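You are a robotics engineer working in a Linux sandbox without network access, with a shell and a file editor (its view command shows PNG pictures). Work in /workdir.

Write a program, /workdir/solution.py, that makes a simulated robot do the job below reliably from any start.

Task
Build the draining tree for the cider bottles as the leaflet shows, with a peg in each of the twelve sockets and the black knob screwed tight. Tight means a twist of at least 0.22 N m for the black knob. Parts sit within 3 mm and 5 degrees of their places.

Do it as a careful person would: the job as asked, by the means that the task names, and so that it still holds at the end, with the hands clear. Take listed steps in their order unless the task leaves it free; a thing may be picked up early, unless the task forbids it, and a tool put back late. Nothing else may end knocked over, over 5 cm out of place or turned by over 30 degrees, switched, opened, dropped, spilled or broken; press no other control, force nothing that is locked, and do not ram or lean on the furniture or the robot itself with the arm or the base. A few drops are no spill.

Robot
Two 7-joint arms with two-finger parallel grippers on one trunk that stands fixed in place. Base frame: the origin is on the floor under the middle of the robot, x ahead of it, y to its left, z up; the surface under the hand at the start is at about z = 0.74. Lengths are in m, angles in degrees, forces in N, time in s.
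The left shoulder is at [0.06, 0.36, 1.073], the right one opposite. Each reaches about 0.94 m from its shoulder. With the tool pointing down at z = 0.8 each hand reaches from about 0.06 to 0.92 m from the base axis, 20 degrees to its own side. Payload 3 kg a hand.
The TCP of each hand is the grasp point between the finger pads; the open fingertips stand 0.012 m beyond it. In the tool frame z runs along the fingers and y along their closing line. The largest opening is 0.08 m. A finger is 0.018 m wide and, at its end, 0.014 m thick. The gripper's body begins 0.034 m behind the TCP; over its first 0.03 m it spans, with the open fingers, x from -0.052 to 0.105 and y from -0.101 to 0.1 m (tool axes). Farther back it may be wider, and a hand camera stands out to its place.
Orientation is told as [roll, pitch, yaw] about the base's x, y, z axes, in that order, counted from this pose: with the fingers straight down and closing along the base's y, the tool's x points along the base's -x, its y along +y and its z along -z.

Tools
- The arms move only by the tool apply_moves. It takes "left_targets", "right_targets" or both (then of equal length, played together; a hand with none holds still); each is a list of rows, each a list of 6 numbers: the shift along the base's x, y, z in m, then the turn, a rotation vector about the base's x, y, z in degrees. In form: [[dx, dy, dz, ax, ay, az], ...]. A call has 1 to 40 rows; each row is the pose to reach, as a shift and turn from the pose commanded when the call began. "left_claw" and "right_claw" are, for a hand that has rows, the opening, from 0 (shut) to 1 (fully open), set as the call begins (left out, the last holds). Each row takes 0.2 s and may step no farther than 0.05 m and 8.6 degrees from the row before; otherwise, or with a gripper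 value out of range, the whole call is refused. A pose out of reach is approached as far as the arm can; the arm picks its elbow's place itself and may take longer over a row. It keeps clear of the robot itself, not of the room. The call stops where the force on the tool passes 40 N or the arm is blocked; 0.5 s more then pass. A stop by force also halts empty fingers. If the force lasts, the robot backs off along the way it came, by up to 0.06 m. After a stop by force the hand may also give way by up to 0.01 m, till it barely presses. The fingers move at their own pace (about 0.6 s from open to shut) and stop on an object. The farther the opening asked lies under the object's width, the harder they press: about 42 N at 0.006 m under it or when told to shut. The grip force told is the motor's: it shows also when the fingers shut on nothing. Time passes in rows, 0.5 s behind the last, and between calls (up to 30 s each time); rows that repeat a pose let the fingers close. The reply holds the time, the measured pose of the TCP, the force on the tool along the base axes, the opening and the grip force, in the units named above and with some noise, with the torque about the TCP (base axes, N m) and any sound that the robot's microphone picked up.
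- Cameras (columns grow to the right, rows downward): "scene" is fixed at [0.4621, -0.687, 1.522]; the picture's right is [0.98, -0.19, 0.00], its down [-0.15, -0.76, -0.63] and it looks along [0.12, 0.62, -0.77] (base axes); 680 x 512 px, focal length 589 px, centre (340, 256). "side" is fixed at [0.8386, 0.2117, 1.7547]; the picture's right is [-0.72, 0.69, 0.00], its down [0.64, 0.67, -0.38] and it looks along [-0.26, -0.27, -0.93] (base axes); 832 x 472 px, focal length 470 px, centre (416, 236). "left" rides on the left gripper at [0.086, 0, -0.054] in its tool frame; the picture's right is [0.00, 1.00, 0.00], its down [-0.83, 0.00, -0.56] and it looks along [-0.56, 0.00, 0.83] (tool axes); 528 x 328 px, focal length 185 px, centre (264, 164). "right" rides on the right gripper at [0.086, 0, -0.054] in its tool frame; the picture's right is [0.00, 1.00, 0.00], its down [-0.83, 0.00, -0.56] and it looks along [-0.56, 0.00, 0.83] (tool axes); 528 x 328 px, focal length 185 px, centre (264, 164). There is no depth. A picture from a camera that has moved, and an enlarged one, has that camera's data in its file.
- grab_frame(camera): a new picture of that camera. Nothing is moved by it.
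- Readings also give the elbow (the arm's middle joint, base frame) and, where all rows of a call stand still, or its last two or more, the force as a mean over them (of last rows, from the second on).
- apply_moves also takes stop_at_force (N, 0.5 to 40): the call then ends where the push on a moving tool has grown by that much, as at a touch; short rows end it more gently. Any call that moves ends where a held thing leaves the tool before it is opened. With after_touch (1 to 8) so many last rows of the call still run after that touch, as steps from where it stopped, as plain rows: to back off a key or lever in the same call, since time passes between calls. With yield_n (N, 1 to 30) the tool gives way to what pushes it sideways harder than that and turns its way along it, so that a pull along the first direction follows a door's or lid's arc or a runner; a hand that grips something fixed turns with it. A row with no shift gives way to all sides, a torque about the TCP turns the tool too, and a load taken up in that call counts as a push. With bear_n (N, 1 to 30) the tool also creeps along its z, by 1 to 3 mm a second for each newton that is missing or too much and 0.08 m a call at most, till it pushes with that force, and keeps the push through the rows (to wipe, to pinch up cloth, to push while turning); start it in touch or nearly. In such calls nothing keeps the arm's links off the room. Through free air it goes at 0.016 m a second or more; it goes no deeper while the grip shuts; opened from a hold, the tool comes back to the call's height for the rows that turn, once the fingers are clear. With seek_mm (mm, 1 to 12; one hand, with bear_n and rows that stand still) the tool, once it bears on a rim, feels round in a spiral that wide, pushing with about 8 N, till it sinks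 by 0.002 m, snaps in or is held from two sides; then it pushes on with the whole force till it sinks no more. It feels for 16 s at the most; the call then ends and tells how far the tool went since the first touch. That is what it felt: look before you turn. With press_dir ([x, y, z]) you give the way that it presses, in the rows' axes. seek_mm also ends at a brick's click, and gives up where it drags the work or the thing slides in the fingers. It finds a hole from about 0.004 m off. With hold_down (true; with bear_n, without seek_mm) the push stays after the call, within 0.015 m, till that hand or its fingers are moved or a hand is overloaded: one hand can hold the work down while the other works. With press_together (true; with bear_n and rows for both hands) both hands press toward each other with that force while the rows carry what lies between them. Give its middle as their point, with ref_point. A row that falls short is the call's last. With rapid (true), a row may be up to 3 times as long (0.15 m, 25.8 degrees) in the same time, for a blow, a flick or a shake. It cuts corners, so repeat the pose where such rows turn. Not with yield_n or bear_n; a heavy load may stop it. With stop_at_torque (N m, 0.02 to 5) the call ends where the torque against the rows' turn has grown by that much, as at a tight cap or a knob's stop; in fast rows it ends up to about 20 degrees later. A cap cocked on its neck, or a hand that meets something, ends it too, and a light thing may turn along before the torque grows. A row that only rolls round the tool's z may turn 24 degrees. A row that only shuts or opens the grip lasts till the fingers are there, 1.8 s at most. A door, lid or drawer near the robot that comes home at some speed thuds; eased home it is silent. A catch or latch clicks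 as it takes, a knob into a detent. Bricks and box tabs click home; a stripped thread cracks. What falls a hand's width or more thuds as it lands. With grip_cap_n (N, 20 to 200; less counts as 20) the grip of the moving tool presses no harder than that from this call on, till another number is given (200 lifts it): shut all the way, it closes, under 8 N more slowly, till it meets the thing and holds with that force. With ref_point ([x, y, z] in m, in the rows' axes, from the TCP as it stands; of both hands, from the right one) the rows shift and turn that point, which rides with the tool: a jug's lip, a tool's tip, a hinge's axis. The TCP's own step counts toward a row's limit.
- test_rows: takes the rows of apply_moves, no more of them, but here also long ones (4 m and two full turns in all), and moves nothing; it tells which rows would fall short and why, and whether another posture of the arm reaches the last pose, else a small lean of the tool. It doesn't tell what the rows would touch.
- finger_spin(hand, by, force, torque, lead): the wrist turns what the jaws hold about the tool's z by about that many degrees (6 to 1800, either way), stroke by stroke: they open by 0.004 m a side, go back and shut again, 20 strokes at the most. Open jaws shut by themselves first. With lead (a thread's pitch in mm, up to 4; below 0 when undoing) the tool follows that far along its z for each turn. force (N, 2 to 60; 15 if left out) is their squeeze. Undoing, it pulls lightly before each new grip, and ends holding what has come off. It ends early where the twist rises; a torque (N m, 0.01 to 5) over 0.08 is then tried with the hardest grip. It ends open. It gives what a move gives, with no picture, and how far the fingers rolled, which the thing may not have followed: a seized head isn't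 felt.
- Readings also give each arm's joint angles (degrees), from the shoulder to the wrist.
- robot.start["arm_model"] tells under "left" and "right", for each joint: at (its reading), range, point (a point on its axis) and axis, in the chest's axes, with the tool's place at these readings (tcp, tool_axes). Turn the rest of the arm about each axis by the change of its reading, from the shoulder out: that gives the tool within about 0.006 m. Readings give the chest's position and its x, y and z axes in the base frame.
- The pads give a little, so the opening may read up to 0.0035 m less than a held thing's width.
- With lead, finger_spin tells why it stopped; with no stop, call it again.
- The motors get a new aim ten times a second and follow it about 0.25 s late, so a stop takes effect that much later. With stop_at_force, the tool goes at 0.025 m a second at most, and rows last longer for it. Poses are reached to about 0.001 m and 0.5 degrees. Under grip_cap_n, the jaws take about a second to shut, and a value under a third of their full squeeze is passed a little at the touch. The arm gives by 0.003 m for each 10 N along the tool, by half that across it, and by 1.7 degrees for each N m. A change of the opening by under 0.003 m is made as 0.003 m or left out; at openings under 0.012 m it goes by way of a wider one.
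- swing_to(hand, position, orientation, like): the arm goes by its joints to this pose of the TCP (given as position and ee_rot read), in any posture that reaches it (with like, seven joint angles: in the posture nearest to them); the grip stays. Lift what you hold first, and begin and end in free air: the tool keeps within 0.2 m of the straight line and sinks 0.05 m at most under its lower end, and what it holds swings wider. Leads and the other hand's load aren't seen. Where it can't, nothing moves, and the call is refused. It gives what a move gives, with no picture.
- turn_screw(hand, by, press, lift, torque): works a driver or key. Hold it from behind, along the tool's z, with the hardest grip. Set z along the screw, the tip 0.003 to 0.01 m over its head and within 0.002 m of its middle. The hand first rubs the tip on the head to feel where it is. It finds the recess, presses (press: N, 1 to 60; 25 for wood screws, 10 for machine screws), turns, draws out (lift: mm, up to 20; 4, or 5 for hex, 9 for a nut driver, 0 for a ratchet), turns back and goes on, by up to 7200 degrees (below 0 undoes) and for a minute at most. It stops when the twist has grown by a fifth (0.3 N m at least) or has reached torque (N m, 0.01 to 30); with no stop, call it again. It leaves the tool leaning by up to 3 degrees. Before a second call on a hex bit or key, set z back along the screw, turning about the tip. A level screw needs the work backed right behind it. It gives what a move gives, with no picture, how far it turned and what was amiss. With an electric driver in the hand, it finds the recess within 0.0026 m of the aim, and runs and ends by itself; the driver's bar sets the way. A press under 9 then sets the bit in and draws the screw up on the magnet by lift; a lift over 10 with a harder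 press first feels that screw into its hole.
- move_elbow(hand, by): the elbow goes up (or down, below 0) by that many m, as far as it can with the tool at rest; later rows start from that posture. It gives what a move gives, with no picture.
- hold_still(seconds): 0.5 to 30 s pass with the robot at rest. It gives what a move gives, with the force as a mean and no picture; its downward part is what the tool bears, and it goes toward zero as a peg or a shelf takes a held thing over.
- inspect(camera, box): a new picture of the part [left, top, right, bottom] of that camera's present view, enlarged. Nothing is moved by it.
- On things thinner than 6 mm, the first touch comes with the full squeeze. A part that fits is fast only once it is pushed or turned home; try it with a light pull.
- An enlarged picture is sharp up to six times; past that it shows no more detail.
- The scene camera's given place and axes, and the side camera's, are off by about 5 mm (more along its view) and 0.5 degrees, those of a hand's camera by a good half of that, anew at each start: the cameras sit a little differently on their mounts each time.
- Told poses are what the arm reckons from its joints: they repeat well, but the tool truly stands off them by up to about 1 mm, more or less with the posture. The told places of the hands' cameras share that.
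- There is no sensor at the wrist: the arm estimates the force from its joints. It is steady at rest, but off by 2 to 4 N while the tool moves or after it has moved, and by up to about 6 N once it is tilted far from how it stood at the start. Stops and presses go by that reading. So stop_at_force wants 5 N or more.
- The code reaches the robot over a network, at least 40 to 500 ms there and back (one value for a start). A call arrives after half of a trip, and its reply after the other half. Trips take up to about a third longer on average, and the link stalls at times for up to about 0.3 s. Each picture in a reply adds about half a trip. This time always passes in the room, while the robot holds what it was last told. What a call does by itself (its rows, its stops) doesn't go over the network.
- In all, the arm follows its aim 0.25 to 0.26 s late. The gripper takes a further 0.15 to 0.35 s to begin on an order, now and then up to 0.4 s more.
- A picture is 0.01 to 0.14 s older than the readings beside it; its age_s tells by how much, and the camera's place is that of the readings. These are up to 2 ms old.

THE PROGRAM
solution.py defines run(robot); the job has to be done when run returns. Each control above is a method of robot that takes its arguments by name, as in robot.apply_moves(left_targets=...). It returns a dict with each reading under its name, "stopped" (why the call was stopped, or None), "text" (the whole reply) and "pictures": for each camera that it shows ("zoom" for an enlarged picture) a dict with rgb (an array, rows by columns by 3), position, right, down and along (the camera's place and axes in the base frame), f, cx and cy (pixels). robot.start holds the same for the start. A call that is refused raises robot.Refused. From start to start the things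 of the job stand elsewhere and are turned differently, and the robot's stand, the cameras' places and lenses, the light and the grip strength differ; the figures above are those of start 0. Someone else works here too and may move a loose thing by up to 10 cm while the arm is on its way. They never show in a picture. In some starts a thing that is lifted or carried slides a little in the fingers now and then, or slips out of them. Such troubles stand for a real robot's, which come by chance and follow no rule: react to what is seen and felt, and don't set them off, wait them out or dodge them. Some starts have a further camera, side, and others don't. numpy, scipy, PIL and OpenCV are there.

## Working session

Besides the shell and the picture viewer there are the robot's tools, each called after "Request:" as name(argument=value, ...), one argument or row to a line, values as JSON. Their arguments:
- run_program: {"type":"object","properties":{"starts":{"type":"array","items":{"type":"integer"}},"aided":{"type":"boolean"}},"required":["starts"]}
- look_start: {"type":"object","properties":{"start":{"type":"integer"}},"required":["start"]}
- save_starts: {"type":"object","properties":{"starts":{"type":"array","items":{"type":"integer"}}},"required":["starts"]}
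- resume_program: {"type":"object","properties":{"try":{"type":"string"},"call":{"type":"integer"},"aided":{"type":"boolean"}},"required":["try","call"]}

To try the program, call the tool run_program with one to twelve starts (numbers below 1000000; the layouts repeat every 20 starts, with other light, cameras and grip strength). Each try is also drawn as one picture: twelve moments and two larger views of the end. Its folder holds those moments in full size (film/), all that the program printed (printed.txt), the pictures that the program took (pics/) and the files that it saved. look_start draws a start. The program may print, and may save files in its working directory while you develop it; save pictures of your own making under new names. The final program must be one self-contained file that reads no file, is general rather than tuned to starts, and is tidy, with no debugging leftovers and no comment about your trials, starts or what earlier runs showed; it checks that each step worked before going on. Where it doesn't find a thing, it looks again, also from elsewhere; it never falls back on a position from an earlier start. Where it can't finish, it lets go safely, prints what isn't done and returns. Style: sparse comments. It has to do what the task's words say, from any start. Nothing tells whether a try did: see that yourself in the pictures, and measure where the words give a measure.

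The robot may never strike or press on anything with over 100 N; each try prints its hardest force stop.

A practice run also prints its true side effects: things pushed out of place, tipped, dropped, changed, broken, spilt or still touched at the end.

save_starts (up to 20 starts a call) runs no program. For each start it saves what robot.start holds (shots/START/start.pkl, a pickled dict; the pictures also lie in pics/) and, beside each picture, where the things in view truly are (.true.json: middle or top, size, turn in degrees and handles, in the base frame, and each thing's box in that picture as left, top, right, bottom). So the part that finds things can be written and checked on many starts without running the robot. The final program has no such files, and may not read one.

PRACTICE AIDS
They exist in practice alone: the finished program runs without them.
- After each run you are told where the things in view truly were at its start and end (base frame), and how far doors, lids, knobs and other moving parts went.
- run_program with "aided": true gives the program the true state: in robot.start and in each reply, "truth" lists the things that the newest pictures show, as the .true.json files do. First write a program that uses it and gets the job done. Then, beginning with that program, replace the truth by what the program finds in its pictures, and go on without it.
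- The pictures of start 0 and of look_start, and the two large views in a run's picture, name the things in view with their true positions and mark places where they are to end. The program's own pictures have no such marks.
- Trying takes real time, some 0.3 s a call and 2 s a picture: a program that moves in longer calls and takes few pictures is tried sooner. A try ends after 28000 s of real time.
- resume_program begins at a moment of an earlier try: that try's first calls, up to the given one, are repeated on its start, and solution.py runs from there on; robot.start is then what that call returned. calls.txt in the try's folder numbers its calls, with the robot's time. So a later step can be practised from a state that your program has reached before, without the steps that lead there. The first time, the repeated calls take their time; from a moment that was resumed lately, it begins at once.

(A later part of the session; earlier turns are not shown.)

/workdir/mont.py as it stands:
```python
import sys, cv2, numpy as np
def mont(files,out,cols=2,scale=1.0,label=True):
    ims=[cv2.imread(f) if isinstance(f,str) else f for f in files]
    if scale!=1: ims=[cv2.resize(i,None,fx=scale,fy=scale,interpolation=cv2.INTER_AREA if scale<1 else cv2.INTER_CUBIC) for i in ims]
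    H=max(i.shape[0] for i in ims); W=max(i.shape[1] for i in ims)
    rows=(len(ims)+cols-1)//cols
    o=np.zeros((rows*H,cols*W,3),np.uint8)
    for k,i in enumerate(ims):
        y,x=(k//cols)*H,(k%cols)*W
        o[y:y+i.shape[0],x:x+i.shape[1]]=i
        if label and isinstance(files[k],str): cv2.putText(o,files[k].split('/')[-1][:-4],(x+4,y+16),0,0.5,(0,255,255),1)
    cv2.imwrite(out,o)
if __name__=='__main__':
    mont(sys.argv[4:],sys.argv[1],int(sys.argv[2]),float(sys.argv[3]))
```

```bash
cd /workdir && ls && cat mk.sh && cat chk.sh && wc -l src/* && awk 'length>120' src/[a-y]_*.py | head
```

```text
__pycache__
b_block.py
b_fall.py
b_fall2.py
b_fall3.py
b_hold.py
b_hold2.py
b_hold3.py
b_hold4.py
b_hold5.py
b_hold6.py
b_hold7.py
b_mouth.py
b_seat.py
bench.py
block.pkl
chk.sh
crop.py
dbg.py
e1.py
e2.py
e3.py
e4.py
e5.py
ed.py
ex
exp_drop.py
feas.py
hold3.pkl
hold6.pkl
knobfit.py
lay
lg.sh
lib.py
list.txt
m0.out
m1.out
mk
mk.sh
mock.py
mont.py
mouth.pkl
pics
rect.py
rt.py
runs
seat.pkl
sh.py
shots
solution.py
src
src_v1
src_v2
src_v3
src_v4
src_v5
src_v6
src_v7
start0
t1.py
t10.py
t11.py
t12.py
t13.py
t14.py
t15.py
t16.out
t16.py
t17.py
t18.py
t19.py
t2.py
t20.py
t21.py
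t22.py
t23.py
t24.py
t25.py
t26.py
t27.py
t28.py
t29.py
t3.py
t30.py
t4.py
t5.py
t6.py
t7.py
t8.py
t9.py
v
v1.png
v1.py
v2.png
#!/bin/bash
# mk.sh [final | drop SEED MAX 'dict of chances']
cd /workdir; cat src/[a-y]_*.py > lib.py; cp lib.py solution.py
if [ "$1" != final ]; then cat src/z_debug.py >> solution.py; fi
if [ "$1" = drop ]; then cat src/z_drop.txt >> solution.py; echo "_SEED, _MAX = $2, $3; _P.update($4)" >> solution.py; fi
python3 -m py_compile solution.py
#!/bin/bash
# chk.sh NNN
cd /workdir; for d in runs/$1_*; do echo "== $d $(grep -h finger_spin $d/log.txt | tail -1 | grep -c 'torque asked') stops $(grep -c 'apply_moves stopped' $d/log.txt)"; grep -hE 'DROP|\] recover|plan ASKEW|TROUBLE|NONE|set_down|SLID|MOVED|CRASH|blocked|swing_to stopped|find |again' $d/log.txt | cut -c1-140; done
python3 mont.py v/end.png 4 0.6 $(for d in runs/$1_*; do ls $d/pics/*.png | tail -1; done)
    79 src/a_math.py
   264 src/b_shapes.py
   256 src/c_vision.py
   119 src/d_fallen.py
    75 src/k_kin.py
   239 src/l_plan.py
   148 src/m_hand.py
   166 src/n_scene.py
   320 src/o_eyes.py
   299 src/p_job.py
   111 src/z_debug.py
    43 src/z_drop.txt
  2119 total
```

```bash
cd /workdir && export OMP_NUM_THREADS=1 OPENBLAS_NUM_THREADS=1; ./mk.sh; (timeout 550 python3 mock.py 0 > /tmp/m0.txt 2>&1 & timeout 550 python3 mock.py 1 > /tmp/m1.txt 2>&1; wait); tail -n 8 /tmp/m0.txt /tmp/m1.txt
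```

```text
==> /tmp/m0.txt <==
0  hub spacer hub washer knob pegs [6, 6] stagger 0.0 t=570 [570|338] real 102 cpu 101

==> /tmp/m1.txt <==
1  hub spacer hub washer knob pegs [6, 6] stagger 0.0 t=570 [570|344] real 101 cpu 98
```

```bash
cd /workdir && cp -r src src_v8 && ./mk.sh final && wc solution.py && sed -n 1,420p solution.py
```

```text
 1965 11505 92218 solution.py
"""Builds the bottle draining tree: hub, six pegs, spacer, hub, washer, knob, six pegs."""
from collections import namedtuple
from copy import copy
from functools import cached_property

import cv2
import numpy as np
from numpy.linalg import inv
from scipy.ndimage import gaussian_filter1d
from scipy.sparse.csgraph import dijkstra
from scipy.spatial import cKDTree
from scipy.spatial.transform import Rotation

HANDS = ("left", "right")
UP = np.array([0.0, 0.0, 1.0])
DOWNWARD = np.diag([-1.0, 1.0, -1.0])


# ---------------------------------------------------------------- geometry

def unit(v):
    v = np.asarray(v, float)
    return v / np.maximum(np.linalg.norm(v, axis=-1, keepdims=True), 1e-12)


def norm(v):
    return np.linalg.norm(v, axis=-1)


def rot(vector):
    return Rotation.from_rotvec(np.array(vector, float), degrees=True).as_matrix()


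def rotvec(R):
    return Rotation.from_matrix(R).as_rotvec(degrees=True)


def pose(p=(0, 0, 0), R=np.eye(3)):
    T = np.eye(4)
    T[:3, :3], T[:3, 3] = R, p
    return T


def apply(T, points):
    return np.asarray(points, float) @ T[:3, :3].T + T[:3, 3]


def spin(angle):
    return pose(R=rot([0, 0, angle]))


def rise(height):
    return pose([0, 0, height])


def tool(heading, tilt):
    """Fingers lean by tilt toward heading; a positive tilt lowers the camera's side."""
    return rot([0, 0, heading]) @ rot([0, -tilt, 0]) @ DOWNWARD


def yaw_of(T):
    return np.degrees(np.arctan2(T[1, 0], T[0, 0]))


def lean_of(T):
    return np.degrees(np.arccos(np.clip(T[2, 2], -1, 1)))


def level(T, z):
    return pose([T[0, 3], T[1, 3], z]) @ spin(yaw_of(T))


def along(direction, distances):
    """Shifts by each of the distances, as poses."""
    return np.array([pose(np.asarray(direction) * d) for d in distances])


def wrap(angle, period):
    return (angle + period / 2) % period - period / 2


# ---------------------------------------------------------------- colours

def ramp(value, low, high):
    return np.clip((value - low) / (high - low), 0, 1)


def excess(rgb, a, b):
    return (rgb[..., a] - rgb[..., b]) / (rgb[..., a] + rgb[..., b] + 10)


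def red(rgb):
    return ramp(excess(rgb, 0, 1), 0.16, 0.3)


def yellow(rgb):
    return ramp(excess(rgb, 1, 2) - 1.3 * np.abs(excess(rgb, 0, 1)), 0.06, 0.14)


def blue(rgb):
    return ramp(excess(rgb, 2, 1), 0.075, 0.13)


def black(rgb):
    return ramp(rgb.max(-1), 125, 80) * ramp(np.abs(excess(rgb, 0, 2)), 0.14, 0.07)


def dark(rgb):
    return ramp(rgb.max(-1), 110, 50)


def warm(rgb):
    return ramp(excess(rgb, 0, 2), -0.08, 0.02) * ramp(rgb[..., 0], 35, 70)


def enamel(rgb):
    return np.maximum(warm(rgb), ramp(rgb[..., 0], 120, 145))


def wood(rgb):
    return ramp(excess(rgb, 0, 2), 0.07, 0.15) * (1 - red(rgb))


def red_or_wood(rgb):
    return np.maximum(red(rgb), wood(rgb))


def table_colour(rgb):
    return ramp(excess(rgb, 2, 0), 0.03, 0.08)


def any_colour(rgb):
    return np.ones(rgb.shape[:-1], np.float32)


# ---------------------------------------------------------------- shapes

class Shape:
    """A union of cylinders (end, end, radius), boxes (low, high) and bare edges (end, end, way inward).

    alike tells how much the shape's colour just outside an edge speaks against that edge,
    rough how far the true edge may lie from the shape's.
    """

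    def __init__(self, colour, cylinders=(), boxes=(), edges=(), spacing=0.0015, alike=1.0, rough=0.0005):
        self.colour, self.spacing, self.alike, self.rough = colour, spacing, alike, rough
        self.edges = np.array(edges, float)
        self.cylinders = [(np.array(a, float), np.array(b, float), r) for a, b, r in cylinders]
        self.boxes = [(np.array(a, float), np.array(b, float)) for a, b in boxes]

    @cached_property
    def middle(self):
        return (self.balls[:, :3].min(0) + self.balls[:, :3].max(0)) / 2

    @cached_property
    def radius(self):
        return (norm(self.balls[:, :3] - self.middle) + self.balls[:, 3]).max() + 0.001

    @cached_property
    def balls(self):
        """Rows of (x, y, z, radius) that stand for the shape as an obstacle."""
        rows = []
        for a, b, r in self.cylinders:
            axis, length = unit(b - a), norm(b - a)
            e1 = unit(np.cross(axis, [0.3, 1, 0]))
            t = np.linspace(0, 2 * np.pi, int(1000 * r) + 2, endpoint=False)[:, None]
            ring = r * (np.cos(t) * e1 + np.sin(t) * np.cross(axis, e1))
            steps = int(length / 0.007) + 2
            if r < 0.01:
                rows += [[*(a + d * axis), r] for d in np.linspace(r, length - r, steps)]
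            for centre in np.linspace(a, b, 2 if r < 0.01 else steps):
                rows += [[*p, 0] for p in centre + ring]
        for low, high in self.boxes:
            ticks = [np.linspace(a, b, int((b - a) / (4 * self.spacing)) + 2) for a, b in zip(low, high)]
            rows += [[*p, 0] for p in np.stack(np.meshgrid(*ticks), -1).reshape(-1, 3)]
        return np.array(rows)

    def hits(self, eye, rays):
        """Distance at which each ray enters the shape."""
        first = np.full(len(rays), np.inf)
        for a, b, r in self.cylinders:
            axis, w = unit(b - a), eye - a
            h, rate = w @ axis, rays @ axis + 1e-12
            square, half = np.maximum(1 - rate ** 2, 1e-12), rays @ w - rate * h
            root = np.sqrt(np.maximum(half ** 2 - square * (w @ w - h * h - r * r), 0))
            caps = np.stack([-h / rate, (norm(b - a) - h) / rate])
            enter = np.maximum((-half - root) / square, caps.min(0))
            leave = np.minimum((-half + root) / square, caps.max(0))
            first = np.where((enter < leave) & (leave > 0), np.minimum(first, enter), first)
        for low, high in self.boxes:
            t = (np.stack([low, high])[:, None] - eye) / (rays + 1e-12)
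            enter, leave = t.min(0).max(1), t.max(0).min(1)
            first = np.where((enter < leave) & (leave > 0), np.minimum(first, enter), first)
        return first

    def outline(self, eye):
        """Points of the silhouette seen from eye, and the way outward at each."""
        points, tangents, inner = [], [], []

        def line(a, b, inside):
            n = np.clip(int(norm(b - a) / self.spacing), 1, 24)
            points.append(a + (np.arange(n)[:, None] + 0.5) / n * (b - a))
            tangents.append(np.tile(b - a, (n, 1)))
            inner.append(points[-1] + inside)

        for a, b, r in self.cylinders:
            axis = unit(b - a)
            w = eye - a - (eye - a) @ axis * axis + 1e-9
            e1 = unit(w)
            e2 = np.cross(axis, e1)
            c = min(r / norm(w), 1)
            for side in (1, -1):
                out = r * (c * e1 + side * np.sqrt(1 - c * c) * e2)
                line(a + out, b + out, -out)
            t = np.linspace(0, 2 * np.pi, int(2 * np.pi * r / self.spacing) + 6, endpoint=False)[:, None]
            for end in (a, b):
                points.append(end + r * (np.cos(t) * e1 + np.sin(t) * e2))
                tangents.append(np.cos(t) * e2 - np.sin(t) * e1)
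                inner.append(np.tile(end, (len(t), 1)))
        for low, high in self.boxes:
            for k, i, j in np.ndindex(3, 2, 2):
                a = low + (high - low) * np.roll([0, i, j], k)
                b = low + (high - low) * np.roll([1, i, j], k)
                line(a, b, (low + high - a - b) / 2)
        solid = sum(map(len, points))
        for edge in self.edges:
            line(*edge)
        points, tangents, inner = map(np.vstack, (points, tangents, inner))
        out = unit(np.cross(tangents, points - eye))
        out *= np.sign(((points - inner) * out).sum(1, keepdims=True))
        keep = np.isinf(self.hits(eye, unit(points + 0.0002 * out - eye)))
        keep &= np.isinf(self.hits(eye, unit(points + 0.001 * out - eye)))
        keep[solid:] = True
        return points[keep], out[keep]


def upright(*steps):
    return [((0, 0, low), (0, 0, high), r) for low, high, r in steps]


TABLE = 0.74
BOSS_TOP, SHOULDER, ROD_TOP = 0.030, 0.2125, 0.232
DISH_FLOOR, BLOCK = 0.0078, np.array([0.07, 0.044, 0.03])
BLOCK_TOP = BLOCK * [[1, 1, 1], [-1, 1, 1], [-1, -1, 1], [1, -1, 1]]
PEG_LENGTH, SOCKET_DEPTH = 0.11, 0.030
HEIGHTS = {"hub": 0.066, "spacer": 0.045, "washer": 0.010, "knob": 0.034}
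LEAFLET_LEAN = pose(R=rot([0, 28.5, 0]))
SOCKETS = [spin(60 * k) @ pose([0.0363, 0, 0.0342], rot([0, 35, 0])) for k in range(6)]
HOLES = [pose([x, y, 0.004]) for x in (-0.048, 0, 0.048) for y in (-0.024, 0.024)]

SHAPES = {
    "hub": Shape(red, upright((0, 0.066, 0.0129), (0, 0.005, 0.025))
                 + [(apply(S, [0, 0, -0.034]), S[:3, 3], 0.0083) for S in SOCKETS]),
    "spacer": Shape(blue, upright((0, 0.045, 0.013))),
    "washer": Shape(yellow, upright((0, 0.010, 0.017))),
    "knob": Shape(black, upright((0, 0.0192, 0.0119), (0.0192, 0.0318, 0.0194), (0.0318, 0.034, 0.017)), rough=0.0011),
    "peg": Shape(wood, upright((0.0017, 0.1083, 0.005), (0, PEG_LENGTH, 0.0037)), alike=0.6),
    "dish": Shape(enamel, upright((0.021, 0.022, 0.1088)), spacing=0.005),
    "rod": Shape(any_colour, upright((BOSS_TOP, SHOULDER, 0.006), (SHOULDER, 0.2315, 0.004)), alike=0),
    "boss": Shape(enamel, upright((DISH_FLOOR, BOSS_TOP, 0.018))),
    "block": Shape(wood, boxes=[(BLOCK * [-1, -1, 0], BLOCK)], spacing=0.003,
                   edges=[(a, b, (a + b) * [-1, -1, 0]) for a, b in zip(BLOCK_TOP, np.roll(BLOCK_TOP, 1, 0))]),
    "leaflet": Shape(warm, boxes=[((-0.001, -0.21, 0), (0.001, 0.21, 0.3))], spacing=0.005),
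}
MOUTH = Shape(dark, upright((-0.0001, 0, 0.0062)), spacing=0.0007)


def mirrored(boxes):
    return boxes + [((a[0], -b[1], a[2]), (b[0], -a[1], b[2])) for a, b in boxes]


PAD_CORNERS = np.array([[8.7, 0, 9.0], [8.7, 9.33, 9.0], [8.7, 9.33, -6.05],
                        [8.7, 8.17, -6.05], [-8.7, 8.17, -6.05], [-8.7, 0, -6.05]]) / 1000


def pads(gap):
    """The straight edges of the black finger pads, as the hand camera sees them."""
    edges = []
    for side in (1, -1):
        c = (PAD_CORNERS + [0, gap / 2, 0]) * [1, side, 1]
        for i, inward in ((0, (0, 0, -1)), (1, (0, -side, 0)), (3, (0, -side, 0)), (4, (1, 0, 0))):
            edges.append((0.88 * c[i] + 0.12 * c[i + 1], 0.12 * c[i] + 0.88 * c[i + 1], inward))
    return Shape(black, edges=edges, spacing=0.0005)


def gripper(gap):
    y = gap / 2
    fingers = [((-0.009, y, -0.006), (0.009, y + 0.014, 0.012)),
               ((-0.0105, y + 0.005, -0.02), (0.0105, y + 0.022, -0.006)),
               ((-0.0105, y, -0.036), (0.0105, y + 0.027, -0.02))]
    body = [((-0.021, -0.102, -0.11), (0.021, 0.102, -0.034)),
            ((-0.052, -0.015, -0.081), (-0.021, 0.015, -0.044)),
            ((0.021, -0.009, -0.102), (0.078, 0.009, -0.064)),
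            ((-0.046, -0.046, -0.26), (0.046, 0.046, -0.105)),
            ((-0.04, -0.1, -0.155), (0.04, 0.1, -0.1))]
    return Shape(any_colour, boxes=mirrored(fingers) + body, spacing=0.05)


Body = namedtuple("Body", "shape T")


class Thing:
    """Something on the table. base is what carries it; askew tells that it doesn't simply stand upright."""

    def __init__(self, kind, T, base=None):
        self.kind, self.shape, self.T, self.base = kind, SHAPES[kind], T, base
        self.askew = self.lost = False
        self.tries, self.dismissed = 0, []

    @property
    def bottom(self):
        """The thing that stands on the table and carries this one."""
        return self.base.bottom if self.base else self

    @property
    def points(self):
        return apply(self.T, self.shape.balls[:, :3])

    @property
    def middle(self):
        return apply(self.T, self.shape.middle)

    def balls_at(self, T):
        return np.column_stack([apply(T, self.shape.balls[:, :3]), self.shape.balls[:, 3]])


def with_pegs(hub, pegs):
    """One shape for a hub and the pegs in it."""
    cylinders = [(*apply(inv(hub.T) @ peg.T, [a, b]), r) for peg in pegs for a, b, r in peg.shape.cylinders]
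    return Shape(red_or_wood, hub.shape.cylinders + cylinders, alike=0.6) if pegs else hub.shape


def floor_under(points, things):
    """Height of the table, the dish or the block under each point."""
    floor = np.full(points.shape[:-1], TABLE)
    for thing in things:
        if thing.kind in ("dish", "block") and not thing.lost:
            local = apply(inv(thing.T), points)[..., :2]
            if thing.kind == "dish":
                floor += np.interp(norm(local), [0.095, 0.104, 0.108, 0.109], [DISH_FLOOR, 0.02, 0.02, 0])
            else:
                floor += BLOCK[2] * (np.abs(local) < BLOCK[:2]).all(-1)
    return floor


# ---------------------------------------------------------------- pictures

EDGE_BIAS = 0.5


class View:
    """A picture with its camera's pose, and the bodies that may hide things in it."""

    def __init__(self, picture, camera, gain=1.0, blockers=()):
        self.rgb = np.asarray(picture["rgb"], np.float32) * np.float32(gain)
        self.f, self.centre = picture["f"], np.array([picture["cx"], picture["cy"]])
        self.size = np.array(self.rgb.shape[1::-1])
        self.camera, self.eye, self.blockers = camera, camera[:3, 3], list(blockers)
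        self.smooth, self.maps = cv2.GaussianBlur(self.rgb, (0, 0), 0.8), {}

    def project(self, points):
        q = (points - self.eye) @ self.camera[:3, :3]
        return self.centre + self.f * q[..., :2] / np.maximum(q[..., 2:], 1e-4)

    def ray(self, pixels):
        return unit((pixels - self.centre) / self.f @ self.camera[:3, :2].T + self.camera[:3, 2])

    def ground(self, pixels, z):
        rays = self.ray(pixels)
        return self.eye + rays * (z - self.eye[2]) / np.minimum(rays[..., 2:], -1e-3)

    def inside(self, pixels, border=0):
        return ((pixels > border) & (pixels < self.size - border)).all(-1)

    def sees(self, points):
        seen = self.inside(self.project(points), 3)
        rays, distance = unit(points - self.eye), norm(points - self.eye)
        for body in self.blockers:
            eye = apply(inv(body.T), self.eye)
            local = rays @ body.T[:3, :3]
            near = seen & (norm(np.cross(local, body.shape.middle - eye)) < body.shape.radius)
            if near.any():
                seen[near] = body.shape.hits(eye, local[near]) > distance[near]
        return seen

    def overlooks(self, points):
        """Whether the camera looks down on the points steeply enough to tell their place."""
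        return unit(self.eye - points)[..., 2] > 0.45

    def without(self, *things):
        view = copy(self)
        view.blockers = [b for b in self.blockers if not any(b is t for t in things)]
        return view

    def colour_map(self, colour):
        if colour not in self.maps:
            self.maps[colour] = colour(self.smooth).astype(np.float32)
        return self.maps[colour]

    def outline(self, shape, T):
        points, out = shape.outline(apply(inv(T), self.eye))
        seen = self.sees(apply(T, points + 0.001 * out)) & self.sees(apply(T, points - 0.001 * out))
        return points[seen], out[seen]

    def lattice(self):
        return np.stack(np.meshgrid(*[np.arange(2, n, 4.0) for n in self.size]), -1)

    def coverage(self, colour):
        """The colour map, and which of its pixels aren't hidden."""
        points = self.ground(self.lattice(), TABLE + 0.002)
        seen = self.sees(points.reshape(-1, 3)).reshape(points.shape[:2])
        return self.colour_map(colour), cv2.resize(seen.astype(np.float32), tuple(self.size))


def sample(image, pixels):
    pixels = np.clip(pixels - 0.5, -10, 5000).astype(np.float32)
    return cv2.remap(image, pixels[..., 0], pixels[..., 1], cv2.INTER_LINEAR, borderMode=cv2.BORDER_REPLICATE)


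def contrast(a, b):
```

```bash
cd /workdir && sed -n 420,860p solution.py
```

```text
def contrast(a, b):
    """From 0 to 1: how plainly two colours differ."""
    difference = np.square(a - b).sum(-1)
    return difference / (difference + np.square(0.04 * (a + b).sum(-1) / 2 + 5))


def vote(views, shape, T, shifts, band):
    """For each shift of the pose: how well the shape's colour ends in an edge at its outline."""
    total, count = np.zeros(len(shifts)), 0
    for view in views:
        points, out = view.outline(shape, T)
        if len(points):
            every = slice(None, None, 1 + len(points) // 170)
            inner, outer = (view.project(apply(T, (points + b * out)[every]) + shifts[:, None]) for b in (-band, band))
            colour = view.colour_map(shape.colour)
            edge = contrast(sample(view.smooth, inner), sample(view.smooth, outer))
            total += (sample(colour, inner) * (1 + edge) - shape.alike * sample(colour, outer)).sum(1) / 2
            count += inner.shape[1]
    return total / (count + 10)


def sweep(views, shape, poses, shifts, band=0.002, penalty=0.0):
    """The best of the poses and shifts, and its vote."""
    votes = np.array([vote(views, shape, T, shifts, band) for T in poses]) - penalty
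    i, j = np.unravel_index(votes.argmax(), votes.shape)
    return pose(shifts[j]) @ poses[i], votes[i, j]


def grid(reach, step, a=(1, 0, 0), b=(0, 1, 0)):
    t = np.arange(-round(reach / step), round(reach / step) + 1) * step
    return (t[:, None, None] * np.array(a) + t[None, :, None] * np.array(b)).reshape(-1, 3)


def find_edges(view, shape, pixels, normals, reach):
    """How far along each normal the shape's edge lies, and whether there is one."""
    step, pad = 0.5, 8
    t = np.arange(-int(reach / step) - pad, int(reach / step) + pad + 1) * step
    lines = pixels[:, None] + t[:, None] * normals[:, None]
    across = normals[:, None, ::-1] * [1, -1]
    profile = sum(sample(view.rgb, lines + k * across) for k in (-1.2, 0, 1.2)) / 3
    slope = norm(gaussian_filter1d(profile, 1.0 / step, axis=1, order=1)) / step
    colour = shape.colour(gaussian_filter1d(profile, 0.7 / step, axis=1))
    score = np.sqrt(slope) * (0.3 + 0.7 * np.maximum(np.roll(colour, 5, 1) - shape.alike * np.roll(colour, -5, 1), 0))
    score *= (slope >= np.roll(slope, 1, 1)) & (slope > np.roll(slope, -1, 1)) & (slope > 1.5)
    score *= 1 - 0.5 * (t / t[-1]) ** 2
    i, j = np.arange(len(pixels)), score[:, pad:-pad].argmax(1) + pad
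    a, b, c = slope[i, j - 1], slope[i, j], slope[i, j + 1]
    return t[j] + step * 0.5 * (a - c) / np.minimum(a - 2 * b + c, -1e-6), score[i, j] > 0.5


def fit(views, parts, sigma, frame, reaches=(0.003, 0.002, 0.001, 0.0006)):
    """Moves the (shape, pose) parts as one, about frame, till their outlines lie on the edges.

    sigma tells how far they may shift (m) and turn (degrees). All edges may also seem a little wider
    or narrower. Returns the motion and the share of the visible outline that lies on an edge.
    """
    def motion(z):
        return frame @ pose(z[:3] * sigma[:3], rot(z[3:] * sigma[3:])) @ inv(frame)

    sigma, z = np.array(sigma, float), np.zeros(6)
    for reach in reaches:
        M, nudged = motion(z), [motion(z + 1e-3 * e) for e in np.eye(6)]
        gaps, slopes, slack, wanted = [], [], [], 0
        for view in views:
            for shape, T in parts:
                points, out = view.outline(shape, M @ T)
                if len(points) == 0:
                    continue
                pixels = view.project(apply(M @ T, points))
                normals = unit(view.project(apply(M @ T, points + 1e-4 * out)) - pixels)
                scale = view.f / np.median(norm(apply(M @ T, points) - view.eye))
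                offset, found = find_edges(view, shape, pixels, normals, max(2.0, reach * scale))
                moved = np.stack([view.project(apply(N @ T, points)) - pixels for N in nudged], 2)
                slopes.append((moved * normals[..., None]).sum(1)[found] / 1e-3)
                gaps.append(offset[found])
                slack.append(np.full(found.sum(), max(1.0, shape.rough * scale)))
                wanted += len(points)
        if sum(map(len, gaps)) < 8:
            return M, 0.0
        gaps, J, slack = np.concatenate(gaps), np.vstack(slopes), np.concatenate(slack)
        J, z, step = np.column_stack([J, np.full(len(J), EDGE_BIAS)]), np.append(z, 0), np.zeros(7)
        for _ in range(8):
            error = J @ step - gaps
            spread = max(0.4, 1.48 * np.median(np.abs(error)))
            weight = 1 / (1 + (error / (1.5 * spread)) ** 2) ** 2 / (8 * spread ** 2)
            step = np.linalg.solve(J.T @ (weight[:, None] * J) + np.eye(7), J.T @ (weight * gaps) - z)
        z = (z + step)[:6]
    return motion(z), (np.abs(J @ step - gaps) < slack).sum() / max(wanted, 30)


MOUNT = pose([0.086, 0, -0.054], rot([0, -34.2, 0]) @ rot([0, 0, 90]))


def mount_from_pads(picture, gap, gain):
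    """The hand camera's pose in the tool frame, and how well the finger pads bear it out."""
    view = View(picture, MOUNT, gain)
    flat = grid(0.01, 0.001, MOUNT[:3, 0], MOUNT[:3, 1])
    shifts = np.vstack([flat + d * MOUNT[:3, 2] for d in np.arange(-0.012, 0.0121, 0.0015)])
    T, _ = sweep([view], pads(gap), [np.eye(4)], shifts, 0.001)
    M, share = fit([view], [(pads(gap), T)], [0.003] * 3 + [0.2] * 3, MOUNT, (0.0015, 0.001, 0.0006, 0.0005))
    return inv(M @ T) @ MOUNT, share


# ---------------------------------------------------------------- searching the table

CELL = 0.004
FLOOR = np.dstack(np.broadcast_arrays(np.arange(0.15, 1.2, CELL)[:, None], np.arange(-0.8, 0.85, CELL), 0.0))
TABLE_COLOUR = np.array([85.0, 105.0, 118.0])
TABLE_SIZE = np.array([0.7, 1.25])

# height and radius of the patch of colour, yaws to try, width of the band across the outline
Looks = namedtuple("Looks", "height radius yaws band")
LOOKS = {
    "dish": Looks(0.02, 0.105, [0], 0.006),
    "block": Looks(0.03, 0.05, range(0, 180, 6), 0.004),
    "hub": Looks(0.03, 0.03, range(0, 60, 10), 0.003),
    "spacer": Looks(0.025, 0.014, [0], 0.003),
    "washer": Looks(0.008, 0.016, [0], 0.003),
    "knob": Looks(0.025, 0.019, [0], 0.003),
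}


def white_balance(view):
    points = grid(0.2, 0.02, (1, 0, 0), (0, 2, 0)) + [0.65, 0, TABLE]
    rgb = sample(view.rgb, view.project(points[view.sees(points)])[None])[0]
    cool = excess(rgb, 2, 0)
    return TABLE_COLOUR / np.median(rgb[cool >= np.median(cool)], 0)


def plan_view(views, colour, height):
    """The colour's strength over the table's cells, as far as the views show them."""
    total, weight = 0, 1e-3
    for view in views:
        pixels = view.project(FLOOR + (TABLE + height) * UP)
        strength, seen = (sample(m, pixels) for m in view.coverage(colour))
        seen *= view.inside(pixels)
        total, weight = total + strength * seen, weight + seen
    return total / weight


def table_bounds(views):
    top = plan_view(views, table_colour, 0) > 0.5
    rows, columns = (np.flatnonzero(n > 0.08 * n.max()) for n in (top.sum(1), top.sum(0)))
    low, high = FLOOR[rows[0], columns[0], :2], FLOOR[rows[-1], columns[-1], :2]
    return low, np.maximum(high, low + TABLE_SIZE)


def patches(views, colour, height, radius, allowed, count):
    """Centres of the strongest patches of that colour and size."""
    strength = plan_view(views, colour, height).astype(np.float32)
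    sigma = 0.6 * radius / CELL
    peaks = cv2.GaussianBlur(strength, (0, 0), sigma) - cv2.GaussianBlur(strength, (0, 0), 1.7 * sigma)
    peaks *= allowed
    for _ in range(count):
        best = np.unravel_index(peaks.argmax(), peaks.shape)
        if peaks[best] < 0.03:
            return
        yield FLOOR[best] + TABLE * UP
        peaks *= norm(FLOOR - FLOOR[best]) > 1.2 * radius


def search(views, kind, allowed, count=5):
    """Places where a thing of that kind may stand, as (vote, pose), the likeliest first."""
    shape, looks, found = SHAPES[kind], LOOKS[kind], []
    for centre in patches(views, shape.colour, looks.height, looks.radius, allowed, count):
        shifts = grid(0.012 + looks.radius / 3, looks.band * 0.7)
        T, score = sweep(views, shape, [pose(centre) @ spin(a) for a in looks.yaws], shifts, looks.band)
        found.append((score, T))
    return sorted(found, key=lambda f: -f[0])


def search_leaflet(views, far_edge):
    found, shape = [], SHAPES["leaflet"]
    for x in far_edge - np.array([0.18, 0.3, 0.42]):
        for y in np.arange(-0.36, 0.4, 0.12):
            poses = [pose([x, y, TABLE]) @ spin(a) @ LEAFLET_LEAN for a in range(-20, 21, 5)]
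            found.append(sweep(views, shape, poses, grid(0.06, 0.012), 0.012))
    T = max(found, key=lambda f: f[1])[0]
    return sweep(views, shape, [T @ inv(LEAFLET_LEAN) @ spin(a) @ LEAFLET_LEAN for a in range(-4, 5)],
                 grid(0.024, 0.004), 0.004)


# ---------------------------------------------------------------- searching for fallen parts

RESTING_LEANS = {"hub": (0, 25, 66, 125, 180), "spacer": (0, 90), "washer": (0, 25, 90), "knob": (0, 70, 90, 180)}
LOOSELY = [0.003, 0.003, 0.003, 6, 6, 6]
CLOSELY = [0.002, 0.002, 0.002, 0.6, 0.6, 0.6]
NARROWLY = [0.0007, 0.0007, 0.0007, 0.5, 0.5, 0.5]


def lying(kind, lean, roll=0):
    """The pose of a part that leans by that much, with its middle over the origin and its lowest point at zero."""
    shape = SHAPES[kind]
    T = pose(R=rot([0, lean, 0])) @ spin(roll) @ pose(-shape.middle)
    return rise(-(apply(T, shape.balls[:, :3])[:, 2] - shape.balls[:, 3]).min()) @ T


def floors(things):
    return [t for t in things if t.kind in ("dish", "block")]


def open_ground(view, things):
    """Which pixels show the table, the dish or the top of a block, with a margin."""
    pixels = view.lattice()
    points = view.ground(pixels, TABLE + BLOCK[2] + 0.001)
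    low = floor_under(points, things) < TABLE + BLOCK[2]
    points[low] = view.ground(pixels[low], TABLE + 0.002)
    seen = view.without(*[t for t in things if t.kind == "dish"]).sees(points.reshape(-1, 3)).reshape(low.shape)
    margin = int(0.0055 * view.f / (view.eye[2] - TABLE)) + 1
    return cv2.erode(cv2.resize(seen.astype(np.float32), tuple(view.size)), np.ones((2 * margin + 1,) * 2))


def bar_vote(view, shown, centres, axes):
    """For each centre and axis: how well a wooden bar of a peg's width and length is borne out."""
    points = centres[:, None] + np.arange(-0.07, 0.071, 0.01)[:, None] * axes[:, None]
    across, pixels = unit(np.cross(axes, centres - view.eye))[:, None], view.project(points)
    a, b, c, d = (sample(view.smooth, view.project(points + s * across)) for s in (-0.0075, -0.0025, 0.0025, 0.0075))
    seen = sample(shown, pixels) * view.inside(pixels)
    bar = seen * wood((b + c) / 2) * np.minimum(contrast(a, b), contrast(c, d)) + 0.25 * (1 - seen)
    return bar @ np.pad(np.ones(11), 2, constant_values=-0.7) / 11


def bars(view, shown, allowed, count):
    """The ends of the plainest wooden bars over the allowed cells, as pixels."""
    cells = FLOOR + (TABLE + 0.012) * UP
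    pixels = view.project(cells)
    cells = cells[allowed & (sample(view.colour_map(wood) * shown, pixels) > 0.5) & view.inside(pixels)][:30000]
    if len(cells) == 0:
        return
    axes = np.array([spin(a)[:3, 0] for a in range(0, 180, 5)])
    votes = np.array([bar_vote(view, shown, cells, np.tile(axis, (len(cells), 1))) for axis in axes])
    for _ in range(count):
        i, j = np.unravel_index(votes.argmax(), votes.shape)
        yield view.project(cells[j] + np.outer([-0.05, 0.05], axes[i]))
        offset = cells - cells[j]
        on_bar = (norm(offset) < 0.06) & (norm(np.cross(offset, axes[i])) < 0.01)
        votes[np.ix_(np.abs(axes @ axes[i]) > 0.9, on_bar)] = 0


def fallen_pegs(views, allowed, things):
    """Poses that a fallen peg may have, as (vote, pose). Each bar in the last view is tried at many heights."""
    shown = [open_ground(view, things) for view in views]
    heights = TABLE + np.arange(0.005, 0.06, 0.003)
    for ends in bars(views[-1], shown[-1], allowed, 12):
        a, b = (views[-1].ground(end, heights[:, None]) for end in ends)
        axes = unit(b[None] - a[:, None]).reshape(-1, 3)
        centres = ((a[:, None] + b[None]).reshape(-1, 1, 3) / 2
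                   + np.arange(-0.03, 0.031, 0.005)[:, None] * axes[:, None]).reshape(-1, 3)
        axes = np.repeat(axes, 13, 0)
        points = centres[:, None] + np.linspace(-0.05, 0.05, 21)[:, None] * axes[:, None]
        air = points[..., 2] - floor_under(points, things) - 0.005
        sunk, floating = -air.min(1) - 0.002, np.maximum(air[:, :11].min(1), air[:, 10:].min(1))
        votes = np.mean([bar_vote(view, s, centres, axes) for view, s in zip(views, shown)], 0)
        votes -= 30 * sunk.clip(0) + 4 * floating.clip(0)
        k = votes.argmax()
        level_axis = unit(np.cross(UP, axes[k]))
        R = np.column_stack([np.cross(level_axis, axes[k]), level_axis, axes[k]])
        yield votes[k], pose(centres[k], R) @ rise(-PEG_LENGTH / 2)


def fallen_parts(views, kind, allowed, things):
    """Poses that a fallen part may have, as (vote, pose): the best for each way of lying."""
    shape, looks = SHAPES[kind], LOOKS[kind]
    views = [view.without(*floors(things)) for view in views]
    for centre in patches(views, shape.colour, looks.height, looks.radius, allowed, 4):
        shifts = grid(0.012 + looks.radius / 3, 0.003)
        shifts[:, 2] = floor_under(centre + shifts, things) - TABLE
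        for lean in RESTING_LEANS[kind]:
            headings = range(0, 360, 20) if lean % 180 else looks.yaws
            poses = [pose(centre) @ spin(a) @ lying(kind, lean, 30) for a in headings]
            T, score = sweep(views, shape, poses, shifts, looks.band)
            yield score, T


def search_fallen(views, kind, allowed, things):
    found = fallen_pegs(views, allowed, things) if kind == "peg" else fallen_parts(views, kind, allowed, things)
    return sorted(found, key=lambda f: -f[0])


def fit_freely(views, shape, poses, sigma=LOOSELY):
    """Fits from each of the poses in all six ways. Returns the best pose and how well the views bear it out."""
    results = []
    for T in poses:
        T = fit(views, [(shape, T)], sigma, pose(apply(T, shape.middle)))[0] @ T
        middle = pose(apply(T, shape.middle))
        shares = [fit([view], [(shape, T)], NARROWLY, middle, (0.0015, 0.0006))[1] for view in views]
        results.append((T, np.mean(shares)))
    return max(results, key=lambda r: r[1])


def rest_on_floor(shape, T, things):
    """Takes up small errors of a fitted pose: the part neither floats nor sinks in, and lies flat if it nearly does."""
    middle, axis = apply(T, shape.middle), T[:3, 2]
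    for flat in (unit(axis * [1, 1, 0]), np.sign(axis[2]) * UP):
        if flat @ axis > np.cos(np.radians(3 if shape is SHAPES["peg"] else 7)):
            T = pose(middle, rot(np.degrees(np.cross(axis, flat))) @ T[:3, :3]) @ pose(-shape.middle)
    points = apply(T, shape.balls[:, :3])
    air = (points[:, 2] - shape.balls[:, 3] - floor_under(points, things)).min()
    return rise(-air) @ T if abs(air) < 0.004 else T


# ---------------------------------------------------------------- arm model

STRAIGHT_ELBOW = 26
LINK_RADIUS = 0.075
FOREARM_BULGE = np.array([0.035, 0.045, 0.055, 0.06])


class Chain:
    """Kinematics of one arm, for many postures at once (degrees). Near the shunned ones something went wrong."""

    def __init__(self, start, name):
        model = start["arm_model"][name]
        chest = pose(start["chest position"], np.array(start["chest axes"]).T)
        self.side, self.at = 1 if name == "left" else -1, np.array(model["at"])
        self.low, self.high = np.array(model["range"]).T
        self.low[3] = STRAIGHT_ELBOW
        self.points = apply(chest, model["point"])
        self.axes = unit(np.array(model["axis"]) @ chest[:3, :3].T)
        self.cross = np.array([np.cross(np.eye(3), a) for a in self.axes])
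        axes = Rotation.from_matrix(np.array(model["tool_axes"]).T).as_matrix()
        self.tcp = chest @ pose(model["tcp"], axes)
        self.shunned = []

    def forward(self, q):
        angle = np.radians(q - self.at)[..., None, None]
        R, t = np.tile(np.eye(3), (len(q), 1, 1)), np.zeros((len(q), 3))
        points, axes = [], []
        for j, K in enumerate(self.cross):
            points.append(R @ self.points[j] + t)
            axes.append(R @ self.axes[j])
            R = R @ (np.eye(3) + np.sin(angle[:, j]) * K + (1 - np.cos(angle[:, j])) * (K @ K))
            t = points[-1] - R @ self.points[j]
        T = np.tile(np.eye(4), (len(q), 1, 1))
        T[:, :3, :3], T[:, :3, 3] = R, t
        return T @ self.tcp, np.stack(points, 1), np.stack(axes, 1)

    def solve(self, targets, q, rounds=30, ease=0.0):
        """Postures for the targets from the seeds q, and which of them get there."""
        q = np.array(q, float)
        weight = np.array([1, 1, 1, 0.25, 0.25, 0.25])
        for k in range(rounds + 1):
            T, points, axes = self.forward(q)
            turn = Rotation.from_matrix(targets[:, :3, :3] @ T[:, :3, :3].swapaxes(1, 2)).as_rotvec()
            error = np.hstack([targets[:, :3, 3] - T[:, :3, 3], turn]) * weight
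            if k == rounds:
                return q, norm(error) < 0.001
            J = np.concatenate([np.cross(axes, T[:, None, :3, 3] - points), axes], 2) * weight
            back = J @ inv(J.swapaxes(1, 2) @ J + 2e-4 * np.eye(6))
            step = np.degrees(back @ error[..., None])[..., 0]
            if ease and k < rounds - 4:
                pull = ease * self.relief(q)
                step += pull - (back @ (pull[:, None] @ J).swapaxes(1, 2))[..., 0]
            step /= np.maximum(1, np.abs(step).max(1, keepdims=True) / 25)
            q = np.clip(q + step, self.low + 1, self.high - 1)

    def margin(self, q):
        return np.minimum(q - self.low, self.high - q).min(-1)

    def relief(self, q):
        away = np.maximum(0, 30 - (q - self.low)) - np.maximum(0, 30 - (self.high - q))
        return away - q * [0, 0, 0.4, 0, 0.1, 0, 0]

    def links(self, q):
        """Centres of balls of LINK_RADIUS from the elbow to the last joint."""
        _, joints, axes = self.forward(q)
        forearm = np.linspace(joints[:, 3], joints[:, 5], 7, axis=1)
        bulge = forearm[:, 3:] - self.side * FOREARM_BULGE[:, None] * axes[:, None, 5]
        return np.concatenate([forearm, bulge, joints[:, 5:].mean(1, keepdims=True)], 1)


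def read_pose(reading, name):
    R = Rotation.from_euler("xyz", reading[name + "_ee_rot"], degrees=True).as_matrix()
    return pose(reading[name + "_position"], R @ DOWNWARD)


# ---------------------------------------------------------------- planning

CAMERA_BOX = (pose([0.092, 0, -0.064], MOUNT[:3, :3]), np.full(3, 0.0125))
CORNERS = np.array(list(np.ndindex(2, 2, 2))) * 2 - 1
FAR = 0.03
SAFE_HEIGHT = 1.14


class Room:
    """The obstacles for one arm."""

    def __init__(self, things, robot=((0, 0, 0, 0),), far_edge=np.inf):
        balls = [t.balls_at(t.T) + [0, 0, 0, 0.008 * (t.kind == "leaflet")] for t in things]
        self.robot, self.balls = np.array(robot), np.vstack(balls + [robot])
        self.tree, self.floors, self.far_edge = cKDTree(self.balls[:, :3]), floors(things), far_edge

    def around(self, centres, radius):
        """Free space round balls with these centres, least over the last but one axis."""
        distance, nearest = self.tree.query(centres, distance_upper_bound=np.max(radius) + 2 * FAR)
        free = distance - np.append(self.balls[:, 3], 0)[nearest]
        free = np.minimum(free, (norm(centres[..., None, :] - self.robot[:, :3]) - self.robot[:, 3]).min(-1))
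        free = np.minimum(free, np.minimum(centres[..., 2] - TABLE, self.far_edge + 0.04 - centres[..., 0]))
        return np.minimum((free - radius).min(-1), FAR)

    def tool_space(self, poses, gap):
        """Free space round the gripper at each pose: for the fingers, and for the rest."""
        boxes = [(pose((a + b) / 2), (b - a) / 2) for a, b in gripper(gap).boxes] + [CAMERA_BOX]
        near = self.balls[cKDTree(poses[:, :3, 3]).query(self.balls[:, :3])[0] < 0.4]
        local = (near[:, :3] - poses[:, None, :3, 3]) @ poses[:, :3, :3]
        slack = near[:, 3] + FAR
        which, ball = np.nonzero((np.abs(local[..., 0] - 0.027) < 0.083 + slack)
                                 & (np.abs(local[..., 1]) < 0.102 + slack) & (local[..., 2] < 0.012 + slack))
        local, free = local[which, ball], np.full((len(boxes), len(poses)), FAR)
        for row, (B, half) in zip(free, boxes):
            beyond = np.abs(apply(inv(B), local)) - half
            np.minimum.at(row, which, norm(np.maximum(beyond, 0)) - near[ball, 3])
            corners = apply(B, CORNERS * half) @ poses[:, :3, :3].swapaxes(1, 2) + poses[:, None, :3, 3]
            air = corners[..., 2] - floor_under(corners, self.floors)
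            row[:] = np.minimum(row, np.minimum(air, self.far_edge + 0.04 - corners[..., 0]).min(1))
        return free[:6].min(0), free[6:].min(0)

    def load_space(self, poses, load):
        """Free space round balls that ride with the tool."""
        return self.around(load[:, :3] @ poses[:, :3, :3].swapaxes(1, 2) + poses[:, None, :3, 3], load[:, 3])

    def space(self, chain, postures, gap, load=None):
        """Free space round the arm, the gripper and its load."""
        poses = chain.forward(postures)[0]
        free = np.minimum(np.minimum(*self.tool_space(poses, gap)), self.around(chain.links(postures), LINK_RADIUS))
        return free if load is None else np.minimum(free, self.load_space(poses, load))


def rate_strokes(chain, now, room, strokes, gap):
    """Cost of each straight stroke (a row of tool poses), and the posture in which to begin it."""
    count, steps = strokes.shape[:2]
    result, postures = np.full(count, np.inf), np.zeros((count, 7))
    cost, free = np.zeros(count), np.arange(count)
    for k in reversed(range(steps)):
        fingers, body = room.tool_space(strokes[free, k], gap)
        cost[free] = np.maximum(cost[free], 150 * np.maximum(0.015 - body, 0) + 300 * np.maximum(0.005 - fingers, 0))
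        free = free[(fingers > 0.001) & (body > 0.0025)]
        if len(free) == 0:
            return result, postures
    seeds = np.array([[0, 15, 0, 100, 0, 70, wrist] for wrist in (-150, -45, 60)], float)
    index = np.repeat(free, len(seeds))
```

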